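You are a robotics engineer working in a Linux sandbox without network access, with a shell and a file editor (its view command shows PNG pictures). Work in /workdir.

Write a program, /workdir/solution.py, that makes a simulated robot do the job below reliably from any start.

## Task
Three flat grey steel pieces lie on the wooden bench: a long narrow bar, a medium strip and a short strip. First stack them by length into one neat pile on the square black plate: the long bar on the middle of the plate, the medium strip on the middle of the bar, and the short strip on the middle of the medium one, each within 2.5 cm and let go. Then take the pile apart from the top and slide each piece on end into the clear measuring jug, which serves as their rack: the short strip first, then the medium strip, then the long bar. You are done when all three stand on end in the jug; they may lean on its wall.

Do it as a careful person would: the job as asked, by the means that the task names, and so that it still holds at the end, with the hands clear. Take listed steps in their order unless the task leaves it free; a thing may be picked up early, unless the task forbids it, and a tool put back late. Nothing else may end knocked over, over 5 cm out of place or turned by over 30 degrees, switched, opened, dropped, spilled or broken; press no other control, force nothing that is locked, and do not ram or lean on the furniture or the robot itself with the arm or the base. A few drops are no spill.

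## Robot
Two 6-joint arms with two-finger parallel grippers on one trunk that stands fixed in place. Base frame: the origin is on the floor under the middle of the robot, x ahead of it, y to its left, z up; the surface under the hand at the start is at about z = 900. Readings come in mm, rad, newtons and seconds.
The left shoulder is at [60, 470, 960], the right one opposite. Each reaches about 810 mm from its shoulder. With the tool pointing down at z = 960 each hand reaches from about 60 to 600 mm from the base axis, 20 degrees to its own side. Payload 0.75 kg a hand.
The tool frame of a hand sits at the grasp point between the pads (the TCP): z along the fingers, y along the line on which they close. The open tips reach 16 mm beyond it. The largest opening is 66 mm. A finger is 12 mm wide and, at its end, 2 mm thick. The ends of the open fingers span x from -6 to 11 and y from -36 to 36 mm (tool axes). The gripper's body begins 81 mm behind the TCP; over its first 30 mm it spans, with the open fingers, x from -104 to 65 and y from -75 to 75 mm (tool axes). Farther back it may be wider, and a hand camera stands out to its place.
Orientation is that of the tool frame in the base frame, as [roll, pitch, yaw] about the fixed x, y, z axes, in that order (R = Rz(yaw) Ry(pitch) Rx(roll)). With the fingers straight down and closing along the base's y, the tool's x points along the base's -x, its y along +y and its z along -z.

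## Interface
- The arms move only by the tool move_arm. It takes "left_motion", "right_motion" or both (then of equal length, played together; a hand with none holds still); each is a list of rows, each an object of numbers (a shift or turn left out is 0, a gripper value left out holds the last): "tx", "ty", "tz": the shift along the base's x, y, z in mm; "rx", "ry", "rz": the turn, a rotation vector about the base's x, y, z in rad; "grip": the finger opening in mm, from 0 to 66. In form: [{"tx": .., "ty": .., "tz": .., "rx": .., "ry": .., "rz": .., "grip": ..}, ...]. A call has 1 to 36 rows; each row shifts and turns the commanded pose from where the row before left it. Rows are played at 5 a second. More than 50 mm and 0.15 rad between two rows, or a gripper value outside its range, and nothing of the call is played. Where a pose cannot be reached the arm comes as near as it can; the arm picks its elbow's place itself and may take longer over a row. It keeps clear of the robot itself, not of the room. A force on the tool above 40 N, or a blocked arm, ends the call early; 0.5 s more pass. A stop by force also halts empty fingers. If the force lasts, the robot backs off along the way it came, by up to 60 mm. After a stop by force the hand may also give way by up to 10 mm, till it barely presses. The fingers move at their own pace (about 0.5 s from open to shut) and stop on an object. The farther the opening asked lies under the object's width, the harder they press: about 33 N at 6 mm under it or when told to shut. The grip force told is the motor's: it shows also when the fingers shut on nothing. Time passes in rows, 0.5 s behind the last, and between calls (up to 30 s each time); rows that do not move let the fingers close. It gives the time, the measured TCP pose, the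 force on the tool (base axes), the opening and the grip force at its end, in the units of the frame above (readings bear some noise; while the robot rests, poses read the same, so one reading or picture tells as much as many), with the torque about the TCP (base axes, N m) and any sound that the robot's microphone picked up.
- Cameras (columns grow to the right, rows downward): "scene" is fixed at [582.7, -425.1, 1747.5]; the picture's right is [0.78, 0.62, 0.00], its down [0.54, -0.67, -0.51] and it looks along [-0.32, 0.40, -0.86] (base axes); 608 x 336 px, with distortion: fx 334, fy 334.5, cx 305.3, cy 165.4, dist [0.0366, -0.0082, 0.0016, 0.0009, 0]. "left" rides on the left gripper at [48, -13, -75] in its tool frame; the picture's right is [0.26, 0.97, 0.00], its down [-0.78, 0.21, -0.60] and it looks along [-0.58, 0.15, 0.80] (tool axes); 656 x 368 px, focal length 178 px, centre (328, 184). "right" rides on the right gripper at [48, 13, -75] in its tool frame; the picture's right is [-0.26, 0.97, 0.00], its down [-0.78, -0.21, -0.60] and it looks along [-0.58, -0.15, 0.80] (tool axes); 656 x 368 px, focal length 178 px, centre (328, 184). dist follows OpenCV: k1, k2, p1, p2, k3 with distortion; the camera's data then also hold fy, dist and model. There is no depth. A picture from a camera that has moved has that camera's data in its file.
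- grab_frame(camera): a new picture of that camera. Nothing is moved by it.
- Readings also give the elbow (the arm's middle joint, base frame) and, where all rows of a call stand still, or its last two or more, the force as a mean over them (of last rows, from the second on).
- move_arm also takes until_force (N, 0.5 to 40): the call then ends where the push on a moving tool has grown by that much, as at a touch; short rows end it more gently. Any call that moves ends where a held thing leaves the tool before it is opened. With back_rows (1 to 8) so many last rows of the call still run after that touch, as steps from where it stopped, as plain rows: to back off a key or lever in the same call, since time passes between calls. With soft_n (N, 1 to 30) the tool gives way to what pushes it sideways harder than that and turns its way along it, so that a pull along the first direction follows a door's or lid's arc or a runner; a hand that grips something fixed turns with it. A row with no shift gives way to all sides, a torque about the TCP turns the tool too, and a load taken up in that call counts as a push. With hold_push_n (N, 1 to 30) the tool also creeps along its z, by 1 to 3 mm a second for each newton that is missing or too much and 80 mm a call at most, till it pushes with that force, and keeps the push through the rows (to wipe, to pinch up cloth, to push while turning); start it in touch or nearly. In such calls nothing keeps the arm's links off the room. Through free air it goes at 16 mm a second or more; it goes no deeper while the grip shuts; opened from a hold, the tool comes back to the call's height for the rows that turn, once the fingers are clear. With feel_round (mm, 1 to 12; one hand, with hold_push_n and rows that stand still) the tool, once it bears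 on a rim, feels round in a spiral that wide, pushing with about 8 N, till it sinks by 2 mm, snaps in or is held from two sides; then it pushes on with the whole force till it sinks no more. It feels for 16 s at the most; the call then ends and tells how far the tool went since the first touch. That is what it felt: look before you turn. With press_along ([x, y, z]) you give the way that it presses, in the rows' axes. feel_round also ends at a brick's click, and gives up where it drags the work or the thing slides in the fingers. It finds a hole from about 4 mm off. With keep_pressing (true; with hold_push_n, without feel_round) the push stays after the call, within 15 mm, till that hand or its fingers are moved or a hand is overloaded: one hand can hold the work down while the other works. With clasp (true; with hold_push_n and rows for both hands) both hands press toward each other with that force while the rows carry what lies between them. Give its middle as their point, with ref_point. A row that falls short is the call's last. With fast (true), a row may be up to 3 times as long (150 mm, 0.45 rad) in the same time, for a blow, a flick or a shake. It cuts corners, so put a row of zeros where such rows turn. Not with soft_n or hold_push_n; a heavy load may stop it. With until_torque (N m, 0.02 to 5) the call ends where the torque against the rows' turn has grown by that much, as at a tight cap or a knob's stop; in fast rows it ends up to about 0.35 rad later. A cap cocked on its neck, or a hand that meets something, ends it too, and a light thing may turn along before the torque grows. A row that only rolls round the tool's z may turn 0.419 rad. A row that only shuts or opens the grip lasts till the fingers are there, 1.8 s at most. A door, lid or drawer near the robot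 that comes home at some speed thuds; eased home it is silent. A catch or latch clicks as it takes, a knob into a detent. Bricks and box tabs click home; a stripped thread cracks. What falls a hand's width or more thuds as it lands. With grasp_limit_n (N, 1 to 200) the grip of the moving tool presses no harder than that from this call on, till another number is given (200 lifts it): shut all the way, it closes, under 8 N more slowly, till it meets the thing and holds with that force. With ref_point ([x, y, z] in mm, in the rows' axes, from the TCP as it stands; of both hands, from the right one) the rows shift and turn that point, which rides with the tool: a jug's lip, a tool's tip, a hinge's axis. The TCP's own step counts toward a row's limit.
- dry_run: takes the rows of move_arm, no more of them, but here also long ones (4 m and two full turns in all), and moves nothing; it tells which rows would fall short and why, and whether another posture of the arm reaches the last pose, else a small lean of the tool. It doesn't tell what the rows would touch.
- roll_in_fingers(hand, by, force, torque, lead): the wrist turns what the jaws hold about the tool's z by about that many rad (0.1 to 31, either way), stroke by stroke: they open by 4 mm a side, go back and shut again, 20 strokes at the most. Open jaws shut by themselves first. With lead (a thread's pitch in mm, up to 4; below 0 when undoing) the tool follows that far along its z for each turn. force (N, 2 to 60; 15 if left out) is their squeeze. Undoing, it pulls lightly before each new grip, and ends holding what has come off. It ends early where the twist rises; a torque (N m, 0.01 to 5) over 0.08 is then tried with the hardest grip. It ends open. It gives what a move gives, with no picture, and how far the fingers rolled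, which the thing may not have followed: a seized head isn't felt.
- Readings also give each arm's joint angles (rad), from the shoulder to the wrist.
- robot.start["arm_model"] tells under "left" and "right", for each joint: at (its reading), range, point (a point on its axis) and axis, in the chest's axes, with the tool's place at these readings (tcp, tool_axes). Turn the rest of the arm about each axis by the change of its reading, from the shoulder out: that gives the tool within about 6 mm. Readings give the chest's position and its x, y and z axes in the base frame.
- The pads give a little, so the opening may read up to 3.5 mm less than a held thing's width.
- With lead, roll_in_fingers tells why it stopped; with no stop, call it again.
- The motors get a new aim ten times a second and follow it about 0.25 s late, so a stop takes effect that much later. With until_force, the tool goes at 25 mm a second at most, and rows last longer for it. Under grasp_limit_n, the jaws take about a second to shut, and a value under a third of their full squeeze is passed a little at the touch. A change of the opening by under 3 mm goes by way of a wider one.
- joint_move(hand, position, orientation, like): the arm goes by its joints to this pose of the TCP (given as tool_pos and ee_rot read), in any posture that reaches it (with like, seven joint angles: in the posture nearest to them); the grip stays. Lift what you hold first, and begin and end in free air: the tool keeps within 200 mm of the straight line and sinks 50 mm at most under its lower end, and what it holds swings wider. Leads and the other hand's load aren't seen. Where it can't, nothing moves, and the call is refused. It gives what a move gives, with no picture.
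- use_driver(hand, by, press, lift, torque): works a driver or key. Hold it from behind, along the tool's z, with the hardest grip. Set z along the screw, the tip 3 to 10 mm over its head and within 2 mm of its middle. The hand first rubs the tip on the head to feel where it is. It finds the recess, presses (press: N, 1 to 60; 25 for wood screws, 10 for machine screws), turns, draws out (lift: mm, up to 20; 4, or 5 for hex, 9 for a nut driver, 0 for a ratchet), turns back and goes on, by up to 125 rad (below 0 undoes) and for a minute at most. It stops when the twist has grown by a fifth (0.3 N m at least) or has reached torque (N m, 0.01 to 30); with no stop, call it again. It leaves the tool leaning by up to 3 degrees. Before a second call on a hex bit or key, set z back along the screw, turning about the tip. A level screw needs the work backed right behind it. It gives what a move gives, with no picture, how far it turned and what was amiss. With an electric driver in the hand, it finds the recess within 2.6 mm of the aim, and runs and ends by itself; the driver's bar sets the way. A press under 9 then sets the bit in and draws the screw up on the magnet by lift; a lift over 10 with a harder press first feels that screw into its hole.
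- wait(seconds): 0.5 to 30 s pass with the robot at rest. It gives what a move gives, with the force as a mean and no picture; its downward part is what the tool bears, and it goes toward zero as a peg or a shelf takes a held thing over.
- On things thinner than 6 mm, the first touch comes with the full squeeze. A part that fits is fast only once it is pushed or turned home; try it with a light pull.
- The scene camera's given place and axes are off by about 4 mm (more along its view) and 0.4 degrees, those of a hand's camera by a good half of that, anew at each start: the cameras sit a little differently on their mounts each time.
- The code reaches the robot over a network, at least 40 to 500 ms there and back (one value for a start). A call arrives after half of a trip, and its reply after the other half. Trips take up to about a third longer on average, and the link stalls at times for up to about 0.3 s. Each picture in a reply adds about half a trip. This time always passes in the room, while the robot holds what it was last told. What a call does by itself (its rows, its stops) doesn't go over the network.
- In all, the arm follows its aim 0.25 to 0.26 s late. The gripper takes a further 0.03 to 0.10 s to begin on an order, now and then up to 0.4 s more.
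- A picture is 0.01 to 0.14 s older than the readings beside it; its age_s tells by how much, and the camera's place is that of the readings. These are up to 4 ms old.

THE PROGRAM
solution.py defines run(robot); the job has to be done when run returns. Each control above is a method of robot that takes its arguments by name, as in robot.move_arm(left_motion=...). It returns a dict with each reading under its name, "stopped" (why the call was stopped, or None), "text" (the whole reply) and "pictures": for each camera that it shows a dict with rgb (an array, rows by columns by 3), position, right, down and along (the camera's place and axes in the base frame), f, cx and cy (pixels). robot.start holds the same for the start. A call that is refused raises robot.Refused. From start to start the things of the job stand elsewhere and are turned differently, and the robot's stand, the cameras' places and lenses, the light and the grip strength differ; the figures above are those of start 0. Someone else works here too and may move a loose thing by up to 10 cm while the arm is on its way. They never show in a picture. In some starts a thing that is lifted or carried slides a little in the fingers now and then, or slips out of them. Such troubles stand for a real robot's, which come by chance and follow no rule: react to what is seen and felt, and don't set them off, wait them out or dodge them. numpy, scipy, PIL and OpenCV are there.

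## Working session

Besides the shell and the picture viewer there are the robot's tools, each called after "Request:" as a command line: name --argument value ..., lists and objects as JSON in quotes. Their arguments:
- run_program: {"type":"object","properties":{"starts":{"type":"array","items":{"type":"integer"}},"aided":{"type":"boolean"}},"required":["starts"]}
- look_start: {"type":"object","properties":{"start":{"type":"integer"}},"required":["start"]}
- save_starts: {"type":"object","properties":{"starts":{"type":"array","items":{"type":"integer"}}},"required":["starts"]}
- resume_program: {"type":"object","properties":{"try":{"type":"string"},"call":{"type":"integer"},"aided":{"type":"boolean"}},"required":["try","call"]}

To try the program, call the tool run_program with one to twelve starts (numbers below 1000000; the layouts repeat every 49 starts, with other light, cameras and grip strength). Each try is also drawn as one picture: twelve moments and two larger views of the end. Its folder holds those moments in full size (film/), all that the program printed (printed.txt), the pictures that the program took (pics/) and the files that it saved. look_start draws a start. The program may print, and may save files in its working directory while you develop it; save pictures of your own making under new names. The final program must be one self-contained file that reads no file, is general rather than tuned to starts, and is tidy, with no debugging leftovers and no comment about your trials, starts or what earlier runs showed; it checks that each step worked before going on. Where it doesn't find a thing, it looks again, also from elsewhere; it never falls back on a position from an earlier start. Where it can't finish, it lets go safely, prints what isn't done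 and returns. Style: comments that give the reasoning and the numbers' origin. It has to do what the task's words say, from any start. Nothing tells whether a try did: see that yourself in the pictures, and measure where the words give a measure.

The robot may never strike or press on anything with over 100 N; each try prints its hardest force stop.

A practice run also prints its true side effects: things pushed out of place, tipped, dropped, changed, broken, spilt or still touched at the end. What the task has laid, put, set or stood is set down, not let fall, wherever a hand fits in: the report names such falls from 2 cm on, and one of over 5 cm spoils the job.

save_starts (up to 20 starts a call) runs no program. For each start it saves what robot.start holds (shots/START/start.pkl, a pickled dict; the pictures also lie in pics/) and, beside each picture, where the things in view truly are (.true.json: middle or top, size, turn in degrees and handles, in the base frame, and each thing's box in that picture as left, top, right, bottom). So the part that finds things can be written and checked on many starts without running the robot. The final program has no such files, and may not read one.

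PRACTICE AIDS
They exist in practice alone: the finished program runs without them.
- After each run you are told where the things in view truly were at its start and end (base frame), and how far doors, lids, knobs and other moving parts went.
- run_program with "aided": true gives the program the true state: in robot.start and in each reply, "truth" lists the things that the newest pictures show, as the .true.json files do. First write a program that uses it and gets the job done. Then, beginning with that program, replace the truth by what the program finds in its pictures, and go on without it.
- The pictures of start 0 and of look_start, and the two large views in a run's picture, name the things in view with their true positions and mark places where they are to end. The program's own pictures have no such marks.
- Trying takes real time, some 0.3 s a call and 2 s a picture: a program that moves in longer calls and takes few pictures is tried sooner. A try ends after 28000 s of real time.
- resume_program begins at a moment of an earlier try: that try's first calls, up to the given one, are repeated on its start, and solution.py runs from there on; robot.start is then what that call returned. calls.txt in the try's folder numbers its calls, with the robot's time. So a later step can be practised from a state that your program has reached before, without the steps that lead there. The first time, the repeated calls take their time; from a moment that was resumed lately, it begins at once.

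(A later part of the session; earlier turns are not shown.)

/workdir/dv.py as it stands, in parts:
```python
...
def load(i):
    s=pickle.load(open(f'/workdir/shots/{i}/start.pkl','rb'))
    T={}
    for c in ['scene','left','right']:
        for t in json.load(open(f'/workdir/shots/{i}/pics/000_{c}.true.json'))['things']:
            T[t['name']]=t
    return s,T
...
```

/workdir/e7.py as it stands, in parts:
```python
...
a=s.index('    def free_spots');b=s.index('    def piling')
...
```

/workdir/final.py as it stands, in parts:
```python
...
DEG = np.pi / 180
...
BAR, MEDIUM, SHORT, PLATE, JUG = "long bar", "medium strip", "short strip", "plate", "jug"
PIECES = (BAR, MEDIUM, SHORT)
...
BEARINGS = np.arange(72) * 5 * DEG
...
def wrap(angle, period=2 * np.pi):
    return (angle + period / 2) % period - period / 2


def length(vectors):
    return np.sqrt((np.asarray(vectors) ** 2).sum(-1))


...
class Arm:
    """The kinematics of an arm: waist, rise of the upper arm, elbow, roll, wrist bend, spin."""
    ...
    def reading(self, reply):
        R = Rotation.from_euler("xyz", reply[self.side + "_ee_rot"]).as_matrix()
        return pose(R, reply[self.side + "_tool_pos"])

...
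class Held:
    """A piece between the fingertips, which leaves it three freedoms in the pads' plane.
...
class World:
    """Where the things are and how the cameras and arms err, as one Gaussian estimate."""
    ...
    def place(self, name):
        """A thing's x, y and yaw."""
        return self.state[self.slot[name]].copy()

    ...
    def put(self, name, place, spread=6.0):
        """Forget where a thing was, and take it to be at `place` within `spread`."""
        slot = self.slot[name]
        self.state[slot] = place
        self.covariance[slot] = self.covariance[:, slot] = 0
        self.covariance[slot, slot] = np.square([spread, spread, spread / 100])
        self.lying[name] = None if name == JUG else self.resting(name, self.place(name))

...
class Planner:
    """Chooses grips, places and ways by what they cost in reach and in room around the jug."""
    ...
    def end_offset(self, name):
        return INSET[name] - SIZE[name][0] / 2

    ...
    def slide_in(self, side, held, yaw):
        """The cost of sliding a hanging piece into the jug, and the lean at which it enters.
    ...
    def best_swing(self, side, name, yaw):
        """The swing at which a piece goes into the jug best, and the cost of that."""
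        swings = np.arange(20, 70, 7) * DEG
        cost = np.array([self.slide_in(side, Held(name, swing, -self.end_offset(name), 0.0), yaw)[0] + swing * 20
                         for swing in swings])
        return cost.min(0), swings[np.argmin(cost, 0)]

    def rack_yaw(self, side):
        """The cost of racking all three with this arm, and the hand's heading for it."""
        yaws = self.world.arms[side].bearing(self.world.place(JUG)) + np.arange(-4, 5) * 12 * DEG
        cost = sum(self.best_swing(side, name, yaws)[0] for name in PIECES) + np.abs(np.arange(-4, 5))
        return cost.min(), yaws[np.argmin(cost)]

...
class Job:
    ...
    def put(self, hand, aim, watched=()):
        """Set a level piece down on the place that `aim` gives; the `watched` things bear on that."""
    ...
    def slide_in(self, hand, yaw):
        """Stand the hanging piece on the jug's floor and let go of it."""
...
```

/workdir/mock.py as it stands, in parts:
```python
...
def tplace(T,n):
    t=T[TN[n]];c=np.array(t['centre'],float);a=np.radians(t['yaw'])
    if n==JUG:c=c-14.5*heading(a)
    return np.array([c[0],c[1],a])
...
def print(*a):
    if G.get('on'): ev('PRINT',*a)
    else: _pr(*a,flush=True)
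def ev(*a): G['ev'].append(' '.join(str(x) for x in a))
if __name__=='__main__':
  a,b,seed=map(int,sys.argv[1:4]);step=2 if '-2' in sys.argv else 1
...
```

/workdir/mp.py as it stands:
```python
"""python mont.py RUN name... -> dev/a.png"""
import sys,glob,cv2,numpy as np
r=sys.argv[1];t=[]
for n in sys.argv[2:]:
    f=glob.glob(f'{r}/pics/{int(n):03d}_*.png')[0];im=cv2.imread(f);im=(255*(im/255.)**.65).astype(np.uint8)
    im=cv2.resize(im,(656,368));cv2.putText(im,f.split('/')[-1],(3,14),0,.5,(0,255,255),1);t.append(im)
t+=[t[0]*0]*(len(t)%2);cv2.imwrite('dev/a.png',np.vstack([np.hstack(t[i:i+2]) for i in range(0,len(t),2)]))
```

Request:
run_program --starts '[491,492,493,494,495,496,497,498,499,500,501,502]'

```text
start 491: the program ran to its end; ended at 470 s after 426 calls; force stops 0; side effects: none; picture: runs/052_start491/film.png
truly, at the start (base frame, mm): sawn flat bar middle [375.0, -52.0, 905.0], turned -180.0 degrees; scaly cover plate middle [421.0, 67.0, 903.0], turned -7.0 degrees; long butt strip middle [486.0, -132.0, 904.0], turned -180.0 degrees; short butt strip middle [381.0, 456.0, 904.0], turned -180.0 degrees; water jug middle [416.0, 297.0, 972.0], turned 121.0 degrees; safety goggles middle [760.0, 400.0, 937.0], turned -90.0 degrees; steel offcut middle [737.0, 183.0, 918.0], turned -110.0 degrees; steel offcut middle [735.0, 137.0, 918.0], turned 30.0 degrees; scrap dish middle [760.0, 160.0, 921.0], turned -180.0 degrees; steel offcut middle [784.0, 183.0, 918.0], turned -180.0 degrees; vice jaw middle [255.0, 720.0, 970.0], slid to -0.0 (shut 0.0, open 80.0)
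truly, at the end (base frame, mm): sawn flat bar middle [438.0, 287.0, 1003.0], turned -17.0 degrees; scaly cover plate middle [421.0, 70.0, 903.0], turned -6.0 degrees; long butt strip middle [447.0, 282.0, 976.0], turned 163.0 degrees; short butt strip middle [454.0, 277.0, 963.0], turned -17.0 degrees; vice jaw middle [255.0, 720.0, 970.0], slid to -0.0 (shut 0.0, open 80.0); vice screw bar middle [180.0, 720.0, 946.0], turned to -0.0 degrees (shut 0.0, open 200.0); water jug middle [419.0, 301.0, 972.0], turned 116.0 degrees
truly, parts that move: vice jaw slides from 0 (shut) to 80 (open) mm: -0 at the start, -0 to -0 on the way, -0 at the end; vice screw bar turns from 0 (shut) to 200 (open) degrees: -0 at the start, -0 to -0 on the way, -0 at the end
Done: the pile was built, and all three pieces stand in the jug.

start 492: the program ran to its end; ended at 552 s after 421 calls; force stops 0; side effects: none; picture: runs/052_start492/film.png
truly, at the start (base frame, mm): sawn flat bar middle [397.0, -174.0, 905.0], turned 180.0 degrees; scaly cover plate middle [432.0, -25.0, 903.0], turned -23.0 degrees; long butt strip middle [430.0, -238.0, 904.0], turned 180.0 degrees; short butt strip middle [369.0, 313.0, 904.0], turned 180.0 degrees; water jug middle [566.0, 159.0, 972.0], turned -179.0 degrees
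truly, at the end (base frame, mm): sawn flat bar middle [592.0, 143.0, 1002.0], turned 134.0 degrees; scaly cover plate middle [432.0, -25.0, 903.0], turned -23.0 degrees; long butt strip middle [589.0, 151.0, 971.0], turned 134.0 degrees; short butt strip middle [603.0, 135.0, 963.0], turned -47.0 degrees; vice jaw middle [255.0, 820.0, 970.0], slid to -0.0 (shut 0.0, open 80.0); vice screw bar middle [180.0, 820.0, 946.0], turned to -0.0 degrees (shut 0.0, open 200.0)
truly, parts that move: vice jaw slides from 0 (shut) to 80 (open) mm: -0 at the start, -0 to -0 on the way, -0 at the end; vice screw bar turns from 0 (shut) to 200 (open) degrees: -0 at the start, -0 to -0 on the way, -0 at the end
Trying again: the jug stands out of reach.
Trying again: the short strip has slipped out of the fingers.
Done: the pile was built, and all three pieces stand in the jug.

start 493: the program ran to its end; ended at 411 s after 383 calls; force stops 0; side effects: none; picture: runs/052_start493/film.png
truly, at the start (base frame, mm): sawn flat bar middle [497.0, -128.0, 905.0], turned 180.0 degrees; scaly cover plate middle [395.0, -1.0, 903.0], turned -74.0 degrees; long butt strip middle [371.0, -184.0, 904.0], turned 180.0 degrees; short butt strip middle [428.0, 444.0, 904.0], turned 180.0 degrees; water jug middle [388.0, 226.0, 972.0], turned 32.0 degrees
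truly, at the end (base frame, mm): sawn flat bar middle [389.0, 212.0, 1002.0], turned 153.0 degrees; scaly cover plate middle [395.0, -1.0, 903.0], turned -74.0 degrees; long butt strip middle [382.0, 212.0, 971.0], turned 153.0 degrees; short butt strip middle [403.0, 203.0, 963.0], turned -27.0 degrees; water jug middle [389.0, 225.0, 972.0], turned 32.0 degrees
truly, parts that move: vice jaw slides from 0 (shut) to 80 (open) mm: -0 at the start, -0 to -0 on the way, -0 at the end; right fitting bench drawer slides from 0 (shut) to 415 (open) mm: 0 at the start, 0 to 0 on the way, 0 at the end; vice screw bar turns from 0 (shut) to 200 (open) degrees: -0 at the start, -0 to -0 on the way, -0 at the end
Done: the pile was built, and all three pieces stand in the jug.

start 494: the program ran to its end; ended at 502 s after 410 calls; force stops 0; side effects: none; picture: runs/052_start494/film.png
truly, at the start (base frame, mm): sawn flat bar middle [374.0, -10.0, 905.0], turned -180.0 degrees; scaly cover plate middle [484.0, 143.0, 903.0], turned -172.0 degrees; long butt strip middle [503.0, -152.0, 904.0], turned -180.0 degrees; short butt strip middle [479.0, 472.0, 904.0], turned -180.0 degrees; water jug middle [343.0, 321.0, 972.0], turned 162.0 degrees; steel offcut middle [737.0, 283.0, 918.0], turned -110.0 degrees; steel offcut middle [735.0, 237.0, 918.0], turned 30.0 degrees
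truly, at the end (base frame, mm): sawn flat bar middle [387.0, 306.0, 1011.0], turned -27.0 degrees; scaly cover plate middle [484.0, 143.0, 903.0], turned -172.0 degrees; long butt strip middle [387.0, 307.0, 977.0], turned 153.0 degrees; short butt strip middle [394.0, 300.0, 963.0], turned -27.0 degrees; water jug middle [349.0, 317.0, 972.0], turned 165.0 degrees; vice jaw middle [255.0, 820.0, 970.0], slid to -0.0 (shut 0.0, open 80.0); vice screw bar middle [180.0, 820.0, 946.0], turned to -0.0 degrees (shut 0.0, open 200.0)
truly, parts that move: vice jaw slides from 0 (shut) to 80 (open) mm: -0 at the start, -0 to -0 on the way, -0 at the end; vice screw bar turns from 0 (shut) to 200 (open) degrees: -0 at the start, -0 to -0 on the way, -0 at the end; right fitting bench drawer slides from 0 (shut) to 415 (open) mm: 0 at the start, 0 to 0 on the way, 0 at the end
Done: the pile was built, and all three pieces stand in the jug.

start 495: the program ran to its end; ended at 418 s after 386 calls; force stops 0; side effects: none; picture: runs/052_start495/film.png
truly, at the start (base frame, mm): sawn flat bar middle [394.0, -193.0, 905.0], turned 180.0 degrees; scaly cover plate middle [403.0, -3.0, 903.0], turned 81.0 degrees; long butt strip middle [467.0, -268.0, 904.0], turned 180.0 degrees; short butt strip middle [423.0, 315.0, 904.0], turned 180.0 degrees; jug top [368.0, 193.0, 904.0], turned 15.0 degrees; water jug middle [382.0, 197.0, 972.0], turned 15.0 degrees
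truly, at the end (base frame, mm): sawn flat bar middle [388.0, 167.0, 1011.0], turned -43.0 degrees; scaly cover plate middle [403.0, -3.0, 903.0], turned 81.0 degrees; long butt strip middle [393.0, 170.0, 977.0], turned -43.0 degrees; short butt strip middle [399.0, 164.0, 964.0], turned -43.0 degrees; water jug middle [389.0, 190.0, 972.0], turned 15.0 degrees
truly, parts that move: vice jaw slides from 0 (shut) to 80 (open) mm: -0 at the start, -0 to -0 on the way, -0 at the end
Done: the pile was built, and all three pieces stand in the jug.

start 496: the program ran to its end; ended at 540 s after 488 calls; force stops 0; side effects: none; picture: runs/052_start496/film.png
truly, at the start (base frame, mm): sawn flat bar middle [335.0, -123.0, 905.0], turned -180.0 degrees; scaly cover plate middle [483.0, 38.0, 903.0], turned -9.0 degrees; long butt strip middle [430.0, -230.0, 904.0], turned -180.0 degrees; short butt strip middle [407.0, 307.0, 904.0], turned -180.0 degrees; water jug middle [435.0, 198.0, 972.0], turned 0.0 degrees
truly, at the end (base frame, mm): sawn flat bar middle [439.0, 182.0, 1010.0], turned 142.0 degrees; scaly cover plate middle [483.0, 38.0, 903.0], turned -9.0 degrees; long butt strip middle [443.0, 183.0, 977.0], turned 142.0 degrees; short butt strip middle [450.0, 177.0, 964.0], turned -38.0 degrees; vice jaw middle [255.0, 770.0, 970.0], slid to -0.0 (shut 0.0, open 80.0); vice screw bar middle [180.0, 770.0, 946.0], turned to -0.0 degrees (shut 0.0, open 200.0); water jug middle [439.0, 197.0, 972.0], turned -2.0 degrees
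truly, parts that move: vice jaw slides from 0 (shut) to 80 (open) mm: -0 at the start, -0 to -0 on the way, -0 at the end; vice screw bar turns from 0 (shut) to 200 (open) degrees: -0 at the start, -0 to -0 on the way, -0 at the end
Done: the pile was built, and all three pieces stand in the jug.

start 497: the program ran to its end; ended at 613 s after 458 calls; force stops 0; side effects: none; picture: runs/052_start497/film.png
truly, at the start (base frame, mm): sawn flat bar middle [336.0, -162.0, 905.0], turned 180.0 degrees; scaly cover plate middle [444.0, -14.0, 903.0], turned -120.0 degrees; long butt strip middle [338.0, -269.0, 904.0], turned 180.0 degrees; short butt strip middle [389.0, 332.0, 904.0], turned 180.0 degrees; jug top [335.0, 204.0, 904.0], turned 176.0 degrees; water jug middle [320.0, 205.0, 972.0], turned 176.0 degrees
truly, at the end (base frame, mm): sawn flat bar middle [344.0, 173.0, 1009.0], turned 136.0 degrees; scaly cover plate middle [444.0, -14.0, 903.0], turned -120.0 degrees; long butt strip middle [346.0, 173.0, 977.0], turned 136.0 degrees; short butt strip middle [358.0, 170.0, 964.0], turned 138.0 degrees; vice screw bar middle [180.0, 820.0, 946.0], turned to -0.0 degrees (shut 0.0, open 200.0); water jug middle [316.0, 190.0, 972.0], turned -176.0 degrees
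truly, parts that move: vice screw bar turns from 0 (shut) to 200 (open) degrees: -0 at the start, -0 to -0 on the way, -0 at the end; left fitting bench drawer slides from 0 (shut) to 415 (open) mm: 0 at the start, 0 to 0 on the way, 0 at the end; right fitting bench drawer slides from 0 (shut) to 415 (open) mm: 0 at the start, 0 to 0 on the way, 0 at the end; vice jaw slides from 0 (shut) to 80 (open) mm: -0 at the start, -0 to -0 on the way, -0 at the end
Trying again: the long bar has slipped out of the fingers.
Done: the pile was built, and all three pieces stand in the jug.

start 498: the program ran to its end; ended at 645 s after 599 calls; force stops 0; side effects: none; picture: runs/052_start498/film.png
truly, at the start (base frame, mm): sawn flat bar middle [363.0, -189.0, 905.0], turned 180.0 degrees; scaly cover plate middle [477.0, -68.0, 903.0], turned -5.0 degrees; long butt strip middle [376.0, -280.0, 904.0], turned 180.0 degrees; short butt strip middle [532.0, 314.0, 904.0], turned 180.0 degrees; water jug middle [420.0, 118.0, 972.0], turned -149.0 degrees
truly, at the end (base frame, mm): sawn flat bar middle [453.0, 105.0, 1002.0], turned 142.0 degrees; scaly cover plate middle [477.0, -68.0, 903.0], turned -5.0 degrees; long butt strip middle [448.0, 111.0, 971.0], turned 142.0 degrees; short butt strip middle [465.0, 96.0, 963.0], turned -38.0 degrees
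truly, parts that move: vice jaw slides from 0 (shut) to 80 (open) mm: -0 at the start, -0 to -0 on the way, -0 at the end; right fitting bench drawer slides from 0 (shut) to 415 (open) mm: 0 at the start, 0 to 0 on the way, 0 at the end; vice screw bar turns from 0 (shut) to 200 (open) degrees: -0 at the start, -0 to -0 on the way, -0 at the end
Done: the pile was built, and all three pieces stand in the jug.

start 499: the program ran to its end; ended at 806 s after 558 calls; force stops 1, the hardest at 40 N; side effects: none; picture: runs/052_start499/film.png
truly, at the start (base frame, mm): sawn flat bar middle [640.0, -218.0, 905.0], turned -180.0 degrees; scaly cover plate middle [443.0, -94.0, 903.0], turned 165.0 degrees; long butt strip middle [541.0, -281.0, 904.0], turned -180.0 degrees; short butt strip middle [553.0, 220.0, 904.0], turned -180.0 degrees; water jug middle [372.0, 123.0, 972.0], turned 65.0 degrees
truly, at the end (base frame, mm): sawn flat bar middle [381.0, 89.0, 1002.0], turned -46.0 degrees; scaly cover plate middle [443.0, -94.0, 903.0], turned 165.0 degrees; long butt strip middle [375.0, 93.0, 971.0], turned -46.0 degrees; short butt strip middle [389.0, 80.0, 962.0], turned 134.0 degrees
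truly, parts that move: vice jaw slides from 0 (shut) to 80 (open) mm: -0 at the start, -0 to -0 on the way, -0 at the end; vice screw bar turns from 0 (shut) to 200 (open) degrees: -0 at the start, -0 to -0 on the way, -0 at the end
Trying again: the medium strip has slipped out of the fingers.
Done: the pile was built, and all three pieces stand in the jug.

start 500: the program ran to its end; ended at 492 s after 450 calls; force stops 0; side effects: none; picture: runs/052_start500/film.png
truly, at the start (base frame, mm): sawn flat bar middle [491.0, -69.0, 905.0], turned -180.0 degrees; scaly cover plate middle [472.0, 93.0, 903.0], turned -117.0 degrees; long butt strip middle [356.0, -202.0, 904.0], turned -180.0 degrees; short butt strip middle [475.0, 454.0, 904.0], turned -180.0 degrees; water jug middle [445.0, 300.0, 972.0], turned -21.0 degrees
truly, at the end (base frame, mm): sawn flat bar middle [454.0, 291.0, 1011.0], turned 155.0 degrees; scaly cover plate middle [472.0, 93.0, 903.0], turned -117.0 degrees; long butt strip middle [456.0, 292.0, 978.0], turned 155.0 degrees; short butt strip middle [464.0, 289.0, 964.0], turned -25.0 degrees; vice jaw middle [255.0, 820.0, 970.0], slid to -0.0 (shut 0.0, open 80.0); vice screw bar middle [180.0, 820.0, 946.0], turned to -0.0 degrees (shut 0.0, open 200.0); water jug middle [447.0, 298.0, 972.0], turned -18.0 degrees
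truly, parts that move: vice jaw slides from 0 (shut) to 80 (open) mm: -0 at the start, -0 to -0 on the way, -0 at the end; vice screw bar turns from 0 (shut) to 200 (open) degrees: -0 at the start, -0 to -0 on the way, -0 at the end; left fitting bench drawer slides from 0 (shut) to 415 (open) mm: 0 at the start, 0 to 0 on the way, 0 at the end
Done: the pile was built, and all three pieces stand in the jug.

start 501: the program ran to its end; ended at 405 s after 380 calls; force stops 0; side effects: none; picture: runs/052_start501/film.png
truly, at the start (base frame, mm): sawn flat bar middle [354.0, -228.0, 905.0], turned 180.0 degrees; scaly cover plate middle [316.0, -120.0, 903.0], turned 180.0 degrees; long butt strip middle [424.0, -373.0, 904.0], turned 180.0 degrees; short butt strip middle [316.0, 286.0, 904.0], turned 180.0 degrees; jug top [382.0, 66.0, 904.0], turned 106.0 degrees; water jug middle [378.0, 80.0, 972.0], turned 106.0 degrees
truly, at the end (base frame, mm): sawn flat bar middle [398.0, 50.0, 1001.0], turned 141.0 degrees; scaly cover plate middle [316.0, -120.0, 903.0], turned 180.0 degrees; long butt strip middle [388.0, 51.0, 970.0], turned 138.0 degrees; short butt strip middle [400.0, 36.0, 962.0], turned -42.0 degrees; vice jaw middle [255.0, 720.0, 970.0], slid to -0.0 (shut 0.0, open 80.0); vice screw bar middle [180.0, 720.0, 946.0], turned to -0.0 degrees (shut 0.0, open 200.0); sanding block middle [626.0, -450.0, 915.0], turned 180.0 degrees
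truly, parts that move: vice jaw slides from 0 (shut) to 80 (open) mm: -0 at the start, -0 to -0 on the way, -0 at the end; vice screw bar turns from 0 (shut) to 200 (open) degrees: -0 at the start, -0 to -0 on the way, -0 at the end; right fitting bench drawer slides from 0 (shut) to 415 (open) mm: 0 at the start, 0 to 0 on the way, 0 at the end; left fitting bench drawer slides from 0 (shut) to 415 (open) mm: 0 at the start, 0 to 0 on the way, 0 at the end
Done: the pile was built, and all three pieces stand in the jug.

start 502: the program ran to its end; ended at 500 s after 444 calls; force stops 0; side effects: none; picture: runs/052_start502/film.png
truly, at the start (base frame, mm): sawn flat bar middle [516.0, -243.0, 905.0], turned -180.0 degrees; scaly cover plate middle [427.0, -117.0, 903.0], turned -98.0 degrees; long butt strip middle [533.0, -408.0, 904.0], turned -180.0 degrees; short butt strip middle [345.0, 179.0, 904.0], turned -180.0 degrees; jug top [492.0, 64.0, 904.0], turned -166.0 degrees; water jug middle [478.0, 60.0, 972.0], turned -166.0 degrees
truly, at the end (base frame, mm): sawn flat bar middle [510.0, 41.0, 1011.0], turned -43.0 degrees; scaly cover plate middle [427.0, -117.0, 903.0], turned -97.0 degrees; long butt strip middle [510.0, 43.0, 977.0], turned -43.0 degrees; short butt strip middle [517.0, 39.0, 963.0], turned -43.0 degrees
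truly, parts that move: vice screw bar turns from 0 (shut) to 200 (open) degrees: -0 at the start, -0 to -0 on the way, -0 at the end
Trying again: the long bar does not lie as it did.
Done: the pile was built, and all three pieces stand in the jug.
```

```bash
cd /workdir && cmp solution.py runs/052_start491/solution.py && cp solution.py bak/c14c/final_052.py && export OMP_NUM_THREADS=1 && cat t44.py t46.py | cut -c1-240 && python t44.py 'runs/052*'
```

```text
"""Close-ups of unaided runs: python t44.py 'runs/036*' -> dev/pile.png, dev/end.png"""
import sys,glob,json,os,re
import numpy as np,cv2
runs=sorted(glob.glob(sys.argv[1]))
piles,ends=[],[]
def gam(im,g=.6): return (255*(im/255.)**g).astype(np.uint8)
for r in runs:
    names=[os.path.basename(p)[:-5] for p in sorted(glob.glob(r+'/pics/*.json'))]
    num=[int(n[:3]) for n in names];J=[json.load(open(f'{r}/pics/{n}.json')) for n in names]
    # first look over the jug: a scene picture followed at once by a hand picture
    k=next(i for i in range(8,len(names)-1) if 'scene' in names[i] and num[i+1]==num[i]+1 and 'scene' not in names[i+1])
    # the look after the short strip was let go comes before the longest run of calls without a picture (feel + descend)
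    c=[i for i in range(max(k-7,0),k) if num[i+1]-num[i]>=17 and 'scene' not in names[i]][-1]
    row=[]
    for i in (c-1,c):
        while 'scene' in names[i]: i-=1
        im=gam(cv2.imread(f'{r}/pics/{names[i]}.png'))[:290,168:488].copy()
        cv2.putText(im,r[-3:]+' '+names[i],(3,14),0,.5,(0,255,255),1);row.append(im)
    piles.append(np.hstack(row))
    # the end: last scene picture round the jug, and the film's last moment
    j=J[-1];im=cv2.imread(f'{r}/pics/{names[-1]}.png')
    h=J[-2];p=np.array(h['position']);p=np.array([p[0],p[1],990.])
    R=np.array([j['right'],j['down'],j['along']]);l=R@(p-j['position']);u,v=(l[:2]/l[2]*j['f']+[j['cx'],j['cy']]).astype(int)
    pad=cv2.copyMakeBorder(im,80,80,80,80,0);a=cv2.resize(gam(pad[v+80-55:v+80+55,u+80-40:u+80+70]),(320,320),interpolation=cv2.INTER_CUBIC)
    cv2.putText(a,r[-3:],(3,14),0,.5,(0,255,255),1)
    f=gam(cv2.imread(sorted(glob.glob(r+'/film/*.png'))[-1]),.7);cv2.imwrite('dev/last_%s.png'%r[-3:],f)
    ends.append(a)
def mont(t,n):
    t=t+[t[0]*0]*(-len(t)%n);return np.vstack([np.hstack(t[i:i+n]) for i in range(0,len(t),n)])
cv2.imwrite('dev/pile0.png',mont(piles[:6],2));cv2.imwrite('dev/pile1.png',mont(piles[6:] or piles,2));cv2.imwrite('dev/end.png',mont(ends,4))
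"""Each piece measured where it is on top; jug after the 1st and 2nd piece. python t46.py 'runs/036*' "{start:(plate x,y,yaw, bar end x,y)}" """
import sys,glob,json,os
exec(open('final.py').read())
from dv import load as L0
st=L0(0)[0]
runs=sorted(glob.glob(sys.argv[1]));info=eval(sys.argv[2]);ends=[]
def gam(im,g=.6): return (255*(im/255.)**g).astype(np.uint8)
def load(r,n):
    j=json.load(open(f'{r}/pics/{n}.json'));j['rgb']=cv2.imread(f'{r}/pics/{n}.png')[...,::-1];return j
for r in runs:
    px,py,pa,bx,by=info[int(r.split('start')[1])]
    names=[os.path.basename(p)[:-5] for p in sorted(glob.glob(r+'/pics/*.json'))];num=[int(n[:3]) for n in names]
    ks=[i for i in range(8,len(names)-1) if 'scene' in names[i] and num[i+1]==num[i]+1 and 'scene' not in names[i+1]]
    chk=[i for i in range(ks[0],len(names)) if 'scene' in names[i] and i-2 in ks and num[i]-num[i-1]>15]
    c=[i for i in range(max(ks[0]-7,0),ks[0]) if num[i+1]-num[i]>=17 and 'scene' not in names[i]][-1]
    for i in chk[:2]:
        n=names[i];P=Picture('scene',load(r,n));u,v=P.pixels(P.told,np.array([bx,by,975.])).astype(int)
        h=int(105*P.focal[0]/length(P.told[:3,3]-[bx,by,1000]))
        pad=cv2.copyMakeBorder(cv2.imread(f'{r}/pics/{n}.png'),200,200,200,200,0)
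        a=cv2.resize(gam(pad[v+200-h:v+200+h,u+200-h:u+200+h],.7),(212,212),interpolation=cv2.INTER_CUBIC)
        cv2.putText(a,r[-3:]+' '+n[:3],(3,14),0,.5,(0,255,255),1);ends.append(a)
    at={};ok={}
    for top,i in ((BAR,chk[1]+1),(MEDIUM,chk[0]+1),(SHORT,c)):
        side=names[i][4:];w=World({s:Arm(s,st) for s in('left','right')});pic=Picture(side,load(r,names[i]))
        w.readings={side:pic.told@np.linalg.inv(w.arms[side].mount)};yaw=yaw_and_tilt(w.readings[side])[0]
        w.put(PLATE,[px,py,pa*DEG],.3)
        for m in PIECES[:PIECES.index(top)+1]: w.put(m,at.get(m,[px,py,yaw]),10. if m==top else 1.)
        for _ in range(3): w.prepare(pic);conf=w.refine(pic,w.align(pic))
        at[top]=w.place(top);ok[top]=top in conf and PLATE in conf
    at[PLATE]=np.array([px,py,0])
    print(r[-3:],'offsets mm (bar, medium, short)',[round(float(length((at[m]-at[UNDER[m]])[:2])),1) if ok[m] else 'not measured' for m in PIECES])
t=ends+[ends[0]*0]*(-len(ends)%6);cv2.imwrite('dev/end.png',np.vstack([np.hstack(t[i:i+6]) for i in range(0,len(t),6)]))
```

```bash
cd /workdir && export OMP_NUM_THREADS=1 && python t46.py 'runs/052*' "{491:(421,70,-6,438,287),492:(432,-25,-23,592,143),493:(395,-1,-74,389,212),494:(484,143,-172,387,306),495:(403,-3,81,388,167),496:(483,38,-9,439,182),497:(444,-14,-120,344,173),498:(477,-68,-5,453,105),499:(443,-94,165,381,89),500:(472,93,-117,454,291),501:(316,-120,180,398,50),502:(427,-117,-97,510,41)}"
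```

```text
Traceback (most recent call last):
  File "/workdir/t46.py", line 23, in <module>
    for top,i in ((BAR,chk[1]+1),(MEDIUM,chk[0]+1),(SHORT,c)):
                       ~~~^^^
IndexError: list index out of range
```

View /workdir/dev/pile0.png

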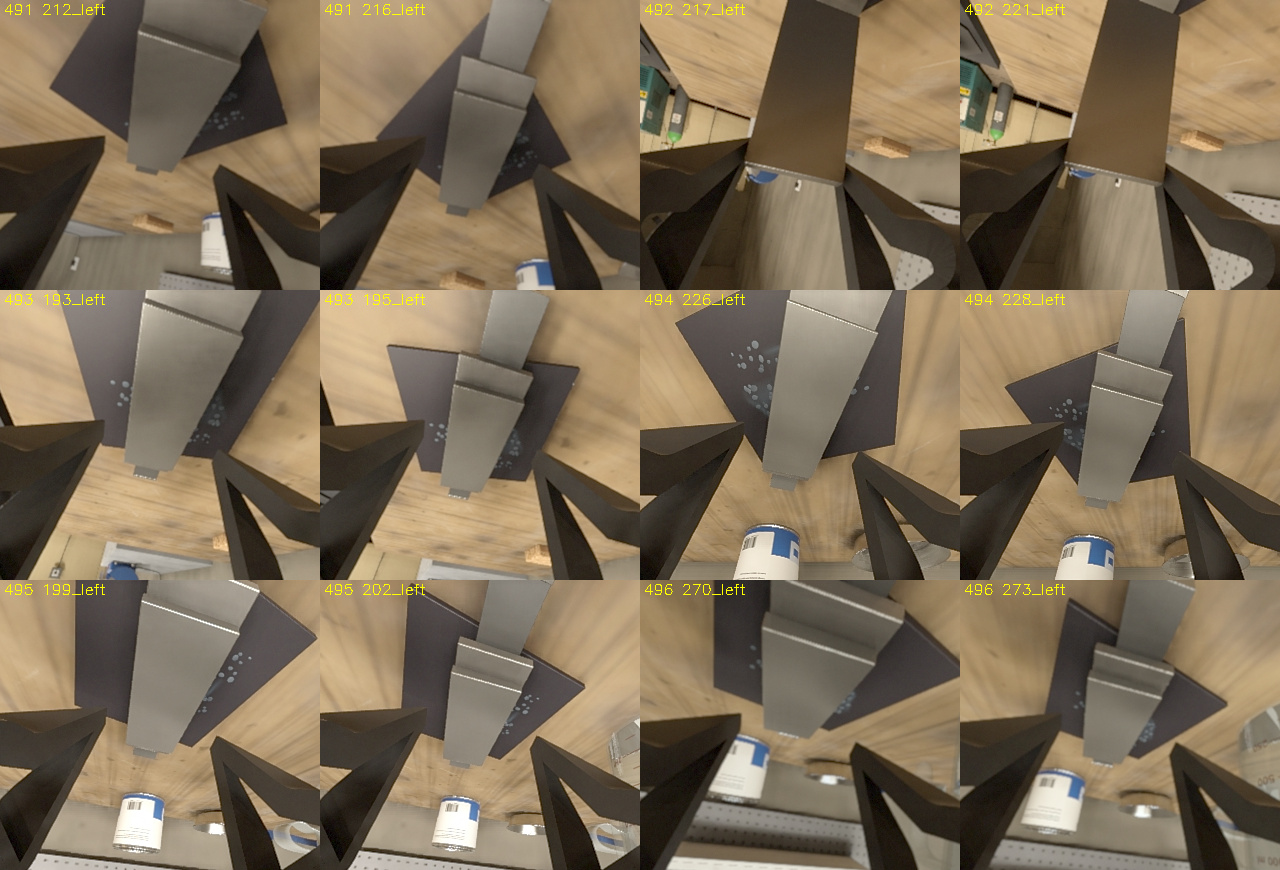

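View /workdir/dev/pile1.png

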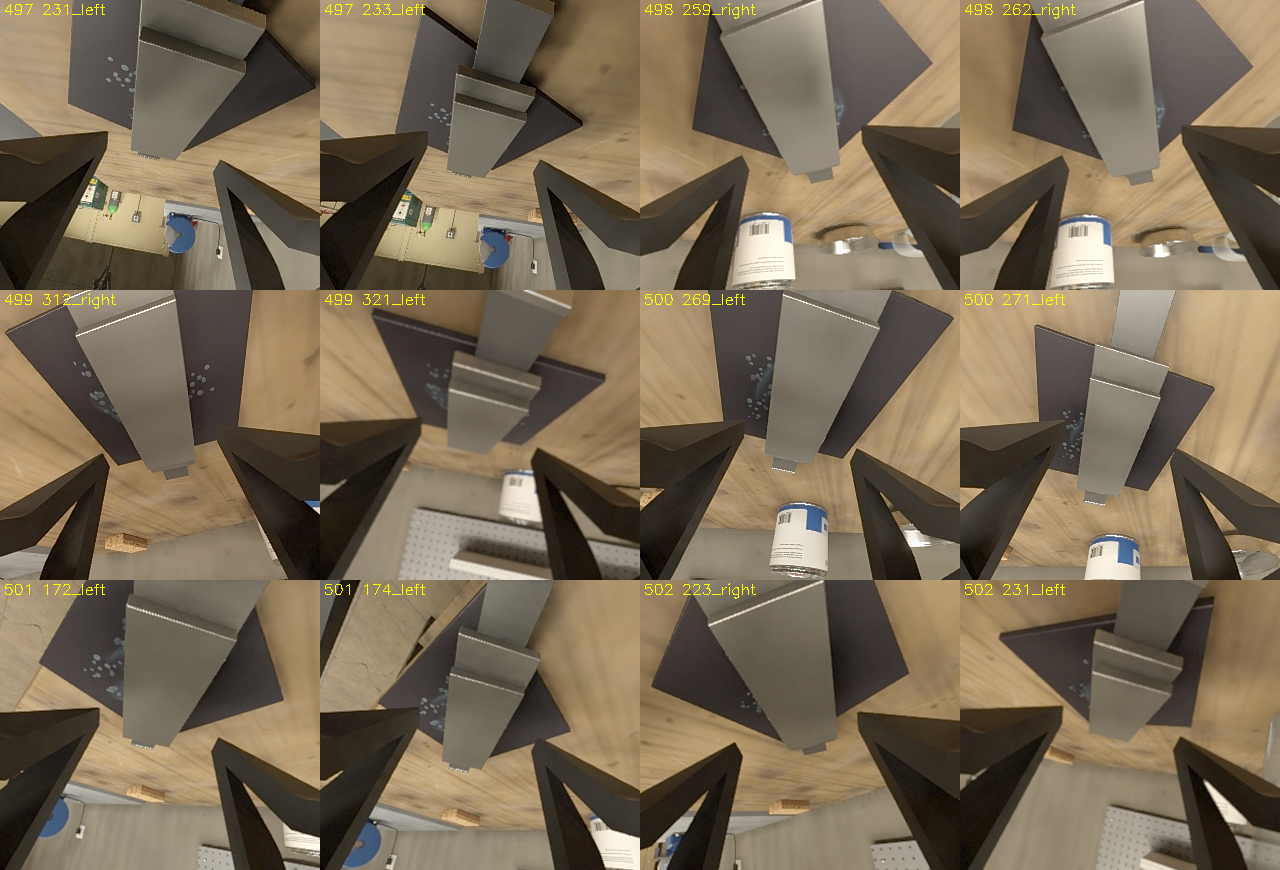

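```bash
cd /workdir && export OMP_NUM_THREADS=1 && ls runs/052_start492/pics/*.png | xargs -n1 basename | tr '\n' ' '; echo; ls runs/052_start491/pics/*.png | xargs -n1 basename | tr '\n' ' '; echo; grep -n "out of reach" -B14 -A6 runs/050_start482/log.txt | cut -c1-200; sed -n 208,232p runs/052_start492/calls.txt | cut -c1-160
```

```text
000_left.png 000_right.png 000_scene.png 009_scene.png 014_right.png 019_right.png 028_left.png 033_left.png 038_left.png 047_right.png 064_right.png 073_right.png 091_right.png 096_right.png 111_right.png 119_right.png 135_right.png 144_left.png 156_left.png 164_left.png 182_left.png 184_left.png 210_left.png 217_left.png 221_left.png 250_scene.png 254_left.png 265_left.png 271_left.png 274_left.png 280_scene.png 281_left.png 308_left.png 318_scene.png 322_left.png 339_left.png 346_left.png 352_scene.png 353_left.png 381_left.png 390_scene.png 394_left.png 411_left.png 418_left.png 423_scene.png 424_left.png 454_left.png 463_scene.png 
000_left.png 000_right.png 000_scene.png 010_scene.png 015_right.png 020_right.png 028_left.png 033_left.png 038_left.png 043_left.png 056_left.png 066_left.png 082_left.png 092_right.png 105_right.png 114_right.png 129_right.png 139_left.png 150_left.png 158_left.png 173_left.png 178_left.png 189_left.png 199_left.png 212_left.png 216_left.png 258_left.png 265_left.png 269_left.png 274_scene.png 275_left.png 302_left.png 312_scene.png 316_left.png 336_left.png 342_left.png 348_scene.png 349_left.png 378_left.png 387_scene.png 391_left.png 412_left.png 419_left.png 424_scene.png 425_left.png 454_left.png 464_scene.png 
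249-[550   679]   look#65 right cam [-0.4 -0.7  0.7] conf f,lon  seen lon pla[ 1.  -4.6 -0. ] jug[ 0.5 -3.8  0. ] lon[-3.5 -1.7 -0.3] H5 0.1s
250-[550   679] racking left -39
251-[550   679] pick  left long bar -55.00
252-[554   689]   travel right [ 300. -560. 1180.] yt[-21.  11.] off [-0.3 -0.3  0.3] room 575 el 80
253-[558   698]   travel left [284. -37. 961.] yt[-30.  15.] off [ 0.5  0.1 -0.7] room 172 el 51
254-[559   698]   look#66 left cam [-1.1  0.3 -0.4] conf f,lon,pla  seen lon pla[ 1.1 -4.6 -0. ] jug[ 0.6 -3.8  0. ] lon[-3.7 -1.7 -0.5] H5 0.1s
255-[560   700]   grip (np.float64(46.0),) -> 45.8
256-[568   707]   lower -> 0.9 off [-0.   0.5  0.9] el 52
257-[569   707]   look#67 left cam [-1.6  0.9 -0.2] conf lon,pla  seen lon pla[ 1.1 -4.6 -0. ] jug[ 0.6 -3.8  0. ] lon[-3.7 -1.8 -0.5] H5 0.1s
258-[570   709]   grip (0, 15.0) -> 30.1
259-[570   709] stand_up  left 1.20
260-[575   715]   gauge#68 ok tilt 83 swing 68->62.1 ahead 57->55.9 above -3.9 true hang 21 err [-4.2 -1.7  4.3]
261-[576   716]   grip (0,) -> 29.6 held err [-5.1 -1.3  4.5] tilt 69 z [925.0, 1133.0]
262-[576   716] slide_in  left -0.68
263:[576   716] PRINT Trying again: the jug stands out of reach.
264-[576   716] free_hands 
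265-[577   716]   gauge#69 ok tilt 84 swing 62->62.1 ahead 56->55.8 above -3.8 true hang 21 err [-4.3 -1.5  4.2]
266-[577   716]   look#70 left cam [ 1.1 -0.2  1.1] conf   seen  pla[ 1.1 -4.6 -0. ] jug[ 0.6 -3.8  0. ] H5 0.0s
267-[577   716] lay_down  left 
268-[578   718]   travel left [ 391.  -70. 1101.] yt[-30.  77.] off [-0.2  1.  -1.6] room 133 el 67 held err [-3.  -2.4  5.8] tilt 75 z [924.0, 1138.0]
269-[586   726]   lower -> 5.2 off [-1.5 -0.4  4.4] el 69 held err [-4.8 -0.7  5.6] tilt 74 z [900.0, 1114.0]
208 279.5 s move_arm
209 280.7 s move_arm
210 282.1 s move_arm
211 283.0 s move_arm
212 284.2 s move_arm
213 288.6 s move_arm
214 289.9 s move_arm
215 290.3 s grab_frame
216 292.0 s move_arm
217 296.6 s move_arm
218 298.1 s move_arm
219 298.4 s grab_frame
220 299.7 s move_arm
221 300.7 s move_arm
222 301.6 s move_arm
223 302.6 s move_arm
224 303.6 s move_arm
225 304.6 s move_arm
226 305.6 s move_arm
227 306.6 s move_arm
228 307.5 s move_arm
229 307.8 s grab_frame
230 310.1 s move_arm
231 311.5 s move_arm
232 312.9 s move_arm
```

```bash
cd /workdir && export OMP_NUM_THREADS=1 && grep -n -B3 -A1 "^FOOT\|PINCHES =" bak/c13a/p3.py; grep -n -A12 "def in_jug" bak/c13a/p3.py; cat > t76.py <<'EOF'
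import sys
src=open('mock.py').read()
if '-old' in sys.argv: src=src.replace("open('final.py').read()","open('bak/c13a/final_046.py').read()")
exec(src.split("if __name__=='__main__':")[0])
for i in range(49):
    s,T=load(i);t=World({h:Arm(h,s) for h in('left','right')})
    for n in (PLATE,JUG)+PIECES: t.put(n,tplace(T,n),1.)
    t.handle_votes=-20.*(np.abs(wrap(BEARINGS-t.place(JUG)[2]))>6*DEG)
    t.readings={h:a.reading(s) for h,a in t.arms.items()}
    P=Planner(t,s['pictures']);(c,yaw),side=min((P.rack_yaw(h),h) for h in t.arms)
    out=[];worst=0
    for n in PIECES:
        c0,sw=P.best_swing(side,n,yaw)
        cs=[P.slide_in(side,Held(n,sw+d*DEG,-P.end_offset(n),0.),yaw)[0] for d in(-7,0,10)];worst=max(worst,*cs)
        out.append('%s sw %.0f %s'%(n[:3],sw/DEG,np.round(cs).astype(int)))
    if worst>70: print(i,side,'d %.0f'%length((t.place(JUG)-t.arms[side].shoulder)[:2]),*out)
EOF
(python t76.py > o1.txt & python t76.py -old > o2.txt; wait); cat o1.txt; echo; cat o2.txt; python mp.py runs/052_start492 182 184 217 221 250 254
```

```text
17-# the fingers have most room, and at this lean each piece settles against the far wall. The foot of
18-# the next one slides down its face, swivelling in the fingers, so that they come to lean like books.
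19-# A hand that has to tilt far needs the pinch farther on, or its fingers would meet the near rim.
20:FOOT, PINCHES = -12.0, (8.0, 18.0, 28.0)
21-# The gripper's rail, the housing ahead of it, and the camera behind.
358:    def in_jug(self, held, yaw, height, entry_lean, pinched, foot=FOOT):
359-        """Poses that have a hanging piece's foot at these heights on its way into the jug."""
360-        lean = (pinched - foot) / (SIZE[held.name][0] - INSET[held.name])
361-        part = np.clip((np.asarray(height) - JUG_FLOOR) / (JUG_RIM + 25 - JUG_FLOOR), 0, 1)
362-        points = self.world.frame(JUG)[:3, 3] + heading(yaw) * foot + UP * np.asarray(height)[..., None]
363-        return hand_pose(points, yaw, held.swing - lean - (entry_lean - lean) * part, held.foot)
364-
365-    def slide_in(self, side, held, yaw):
366-        """The cost of sliding a hanging piece into the jug, the lean at which it enters, and where its pinch goes.
367-
368-        Far from the shoulder the hand cannot get high enough over the jug, so the foot goes first.
369-        """
370-        entries, pinches = grid(np.arange(0, -41, -10) * DEG, PINCHES)
0 left d 500 lon sw 34 [19  4  3] med sw 41 [44 37 42] sho sw 41 [ 37  32 146]
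1 left d 408 lon sw 20 [9 4 2] med sw 41 [44 37 42] sho sw 41 [ 37  32 146]
2 left d 606 lon sw 69 [  5   2 138] med sw 55 [ 56  34 120] sho sw 41 [310  56 146]
3 left d 404 lon sw 20 [7 4 1] med sw 41 [44 37 42] sho sw 41 [ 37  32 148]
4 left d 334 lon sw 20 [4 0 0] med sw 41 [44 37 42] sho sw 34 [55 37 90]
5 left d 414 lon sw 20 [9 4 3] med sw 41 [44 37 42] sho sw 41 [ 37  32 148]
6 left d 452 lon sw 27 [10  4  2] med sw 41 [44 37 42] sho sw 41 [ 37  32 146]
7 left d 382 lon sw 27 [4 1 0] med sw 41 [44 37 42] sho sw 41 [ 37  32 146]
8 left d 507 lon sw 48 [4 0 0] med sw 41 [44 37 42] sho sw 41 [ 37  32 146]
9 left d 473 lon sw 27 [21  4  4] med sw 41 [44 37 42] sho sw 41 [ 37  32 146]
10 left d 406 lon sw 20 [7 4 1] med sw 41 [44 37 58] sho sw 34 [55 37 93]
11 left d 517 lon sw 41 [11  4  2] med sw 41 [44 37 42] sho sw 41 [ 37  32 146]
12 left d 593 lon sw 62 [ 4  1 84] med sw 55 [ 37  33 145] sho sw 41 [ 91  40 146]
13 left d 528 lon sw 41 [18  4  1] med sw 41 [44 37 42] sho sw 41 [ 37  32 146]
14 left d 577 lon sw 55 [17  4  0] med sw 48 [57 35 32] sho sw 41 [ 64  37 146]
15 left d 548 lon sw 55 [4 0 9] med sw 41 [54 37 42] sho sw 41 [ 37  32 146]
16 left d 540 lon sw 55 [ 4  0 11] med sw 41 [50 37 42] sho sw 41 [ 37  32 146]
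17 left d 619 lon sw 69 [23 12 85] med sw 55 [106  70 122] sho sw 48 [138 111  97]
18 left d 629 lon sw 69 [ 24  15 261] med sw 55 [111  54 129] sho sw 48 [147 109  97]
19 left d 537 lon sw 55 [ 4  0 12] med sw 41 [49 37 52] sho sw 41 [ 37  32 146]
20 left d 521 lon sw 41 [14  4  4] med sw 41 [45 37 42] sho sw 41 [ 37  32 146]
21 left d 607 lon sw 69 [  6   2 138] med sw 55 [ 59  34 120] sho sw 41 [352  58 146]
22 left d 385 lon sw 27 [4 1 0] med sw 41 [44 37 42] sho sw 34 [ 55  37 144]
24 left d 449 lon sw 27 [12  4  4] med sw 41 [44 37 42] sho sw 41 [ 37  32 146]
25 left d 334 lon sw 20 [4 0 0] med sw 41 [44 37 42] sho sw 41 [ 37  32 147]
26 left d 596 lon sw 62 [ 6  2 81] med sw 55 [ 39  33 143] sho sw 41 [102  42 146]
27 left d 427 lon sw 20 [12  5  4] med sw 41 [44 37 42] sho sw 41 [ 37  32 146]
28 left d 549 lon sw 55 [4 0 8] med sw 41 [55 37 42] sho sw 41 [ 37  32 146]
29 left d 378 lon sw 27 [4 0 0] med sw 41 [44 37 42] sho sw 34 [ 55  37 110]
32 left d 587 lon sw 62 [ 4  0 89] med sw 48 [66 35 32] sho sw 41 [ 73  37 146]
33 left d 492 lon sw 34 [12  4  2] med sw 41 [44 37 42] sho sw 41 [ 37  32 146]
34 left d 531 lon sw 41 [21  4  1] med sw 41 [44 37 42] sho sw 41 [ 37  32 146]
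35 left d 491 lon sw 34 [11  4  1] med sw 41 [44 37 52] sho sw 41 [ 37  32 146]
36 left d 600 lon sw 62 [11  4 76] med sw 55 [ 45  33 140] sho sw 41 [136  45 146]
37 left d 584 lon sw 62 [ 4  0 93] med sw 48 [59 35 32] sho sw 41 [ 66  32 146]
38 left d 540 lon sw 55 [ 4  0 11] med sw 41 [50 37 42] sho sw 41 [ 37  32 146]
39 left d 564 lon sw 48 [23  4  0] med sw 41 [76 37 42] sho sw 41 [ 45  32 146]
40 left d 517 lon sw 48 [4 1 0] med sw 41 [44 37 42] sho sw 41 [ 37  32 146]
41 left d 652 lon sw 69 [ 64  30 231] med sw 62 [139  96 219] sho sw 62 [138 121 281]
42 left d 518 lon sw 41 [9 4 0] med sw 41 [44 37 42] sho sw 41 [ 37  32 146]
43 left d 456 lon sw 27 [12  4  4] med sw 41 [44 37 42] sho sw 41 [ 37  32 146]
44 left d 358 lon sw 27 [3 0 0] med sw 41 [44 37 42] sho sw 34 [55 37 93]
45 left d 448 lon sw 27 [9 4 2] med sw 41 [44 37 42] sho sw 41 [ 37  32 146]
46 left d 330 lon sw 20 [4 0 0] med sw 41 [44 37 58] sho sw 34 [55 37 93]
47 left d 551 lon sw 55 [4 0 8] med sw 41 [56 37 42] sho sw 41 [ 37  32 146]
48 left d 528 lon sw 41 [17  4  0] med sw 41 [44 37 42] sho sw 41 [ 37  32 146]

2 left d 606 lon sw 48 [34  6  4] med sw 41 [89 17 16] sho sw 41 [108  68  72]
12 left d 593 lon sw 48 [17  4  4] med sw 41 [40  9 10] sho sw 41 [73 58 62]
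17 left d 619 lon sw 55 [13  4  6] med sw 48 [44 26 52] sho sw 41 [465  84 114]
18 left d 629 lon sw 55 [30  4 12] med sw 55 [36 32 49] sho sw 48 [112  83  92]
20 left d 521 lon sw 34 [12  5  4] med sw 27 [19  4  6] sho sw 20 [78 22 29]
21 left d 607 lon sw 48 [35  6  4] med sw 41 [99 18 16] sho sw 41 [113  69  73]
26 left d 596 lon sw 48 [20  4  4] med sw 41 [48 10 11] sho sw 41 [78 59 66]
36 left d 600 lon sw 48 [25  5  4] med sw 41 [63 12 14] sho sw 41 [88 65 71]
41 left d 652 lon sw 62 [31 13 23] med sw 55 [83 66 74] sho sw 55 [127 120 138]
```

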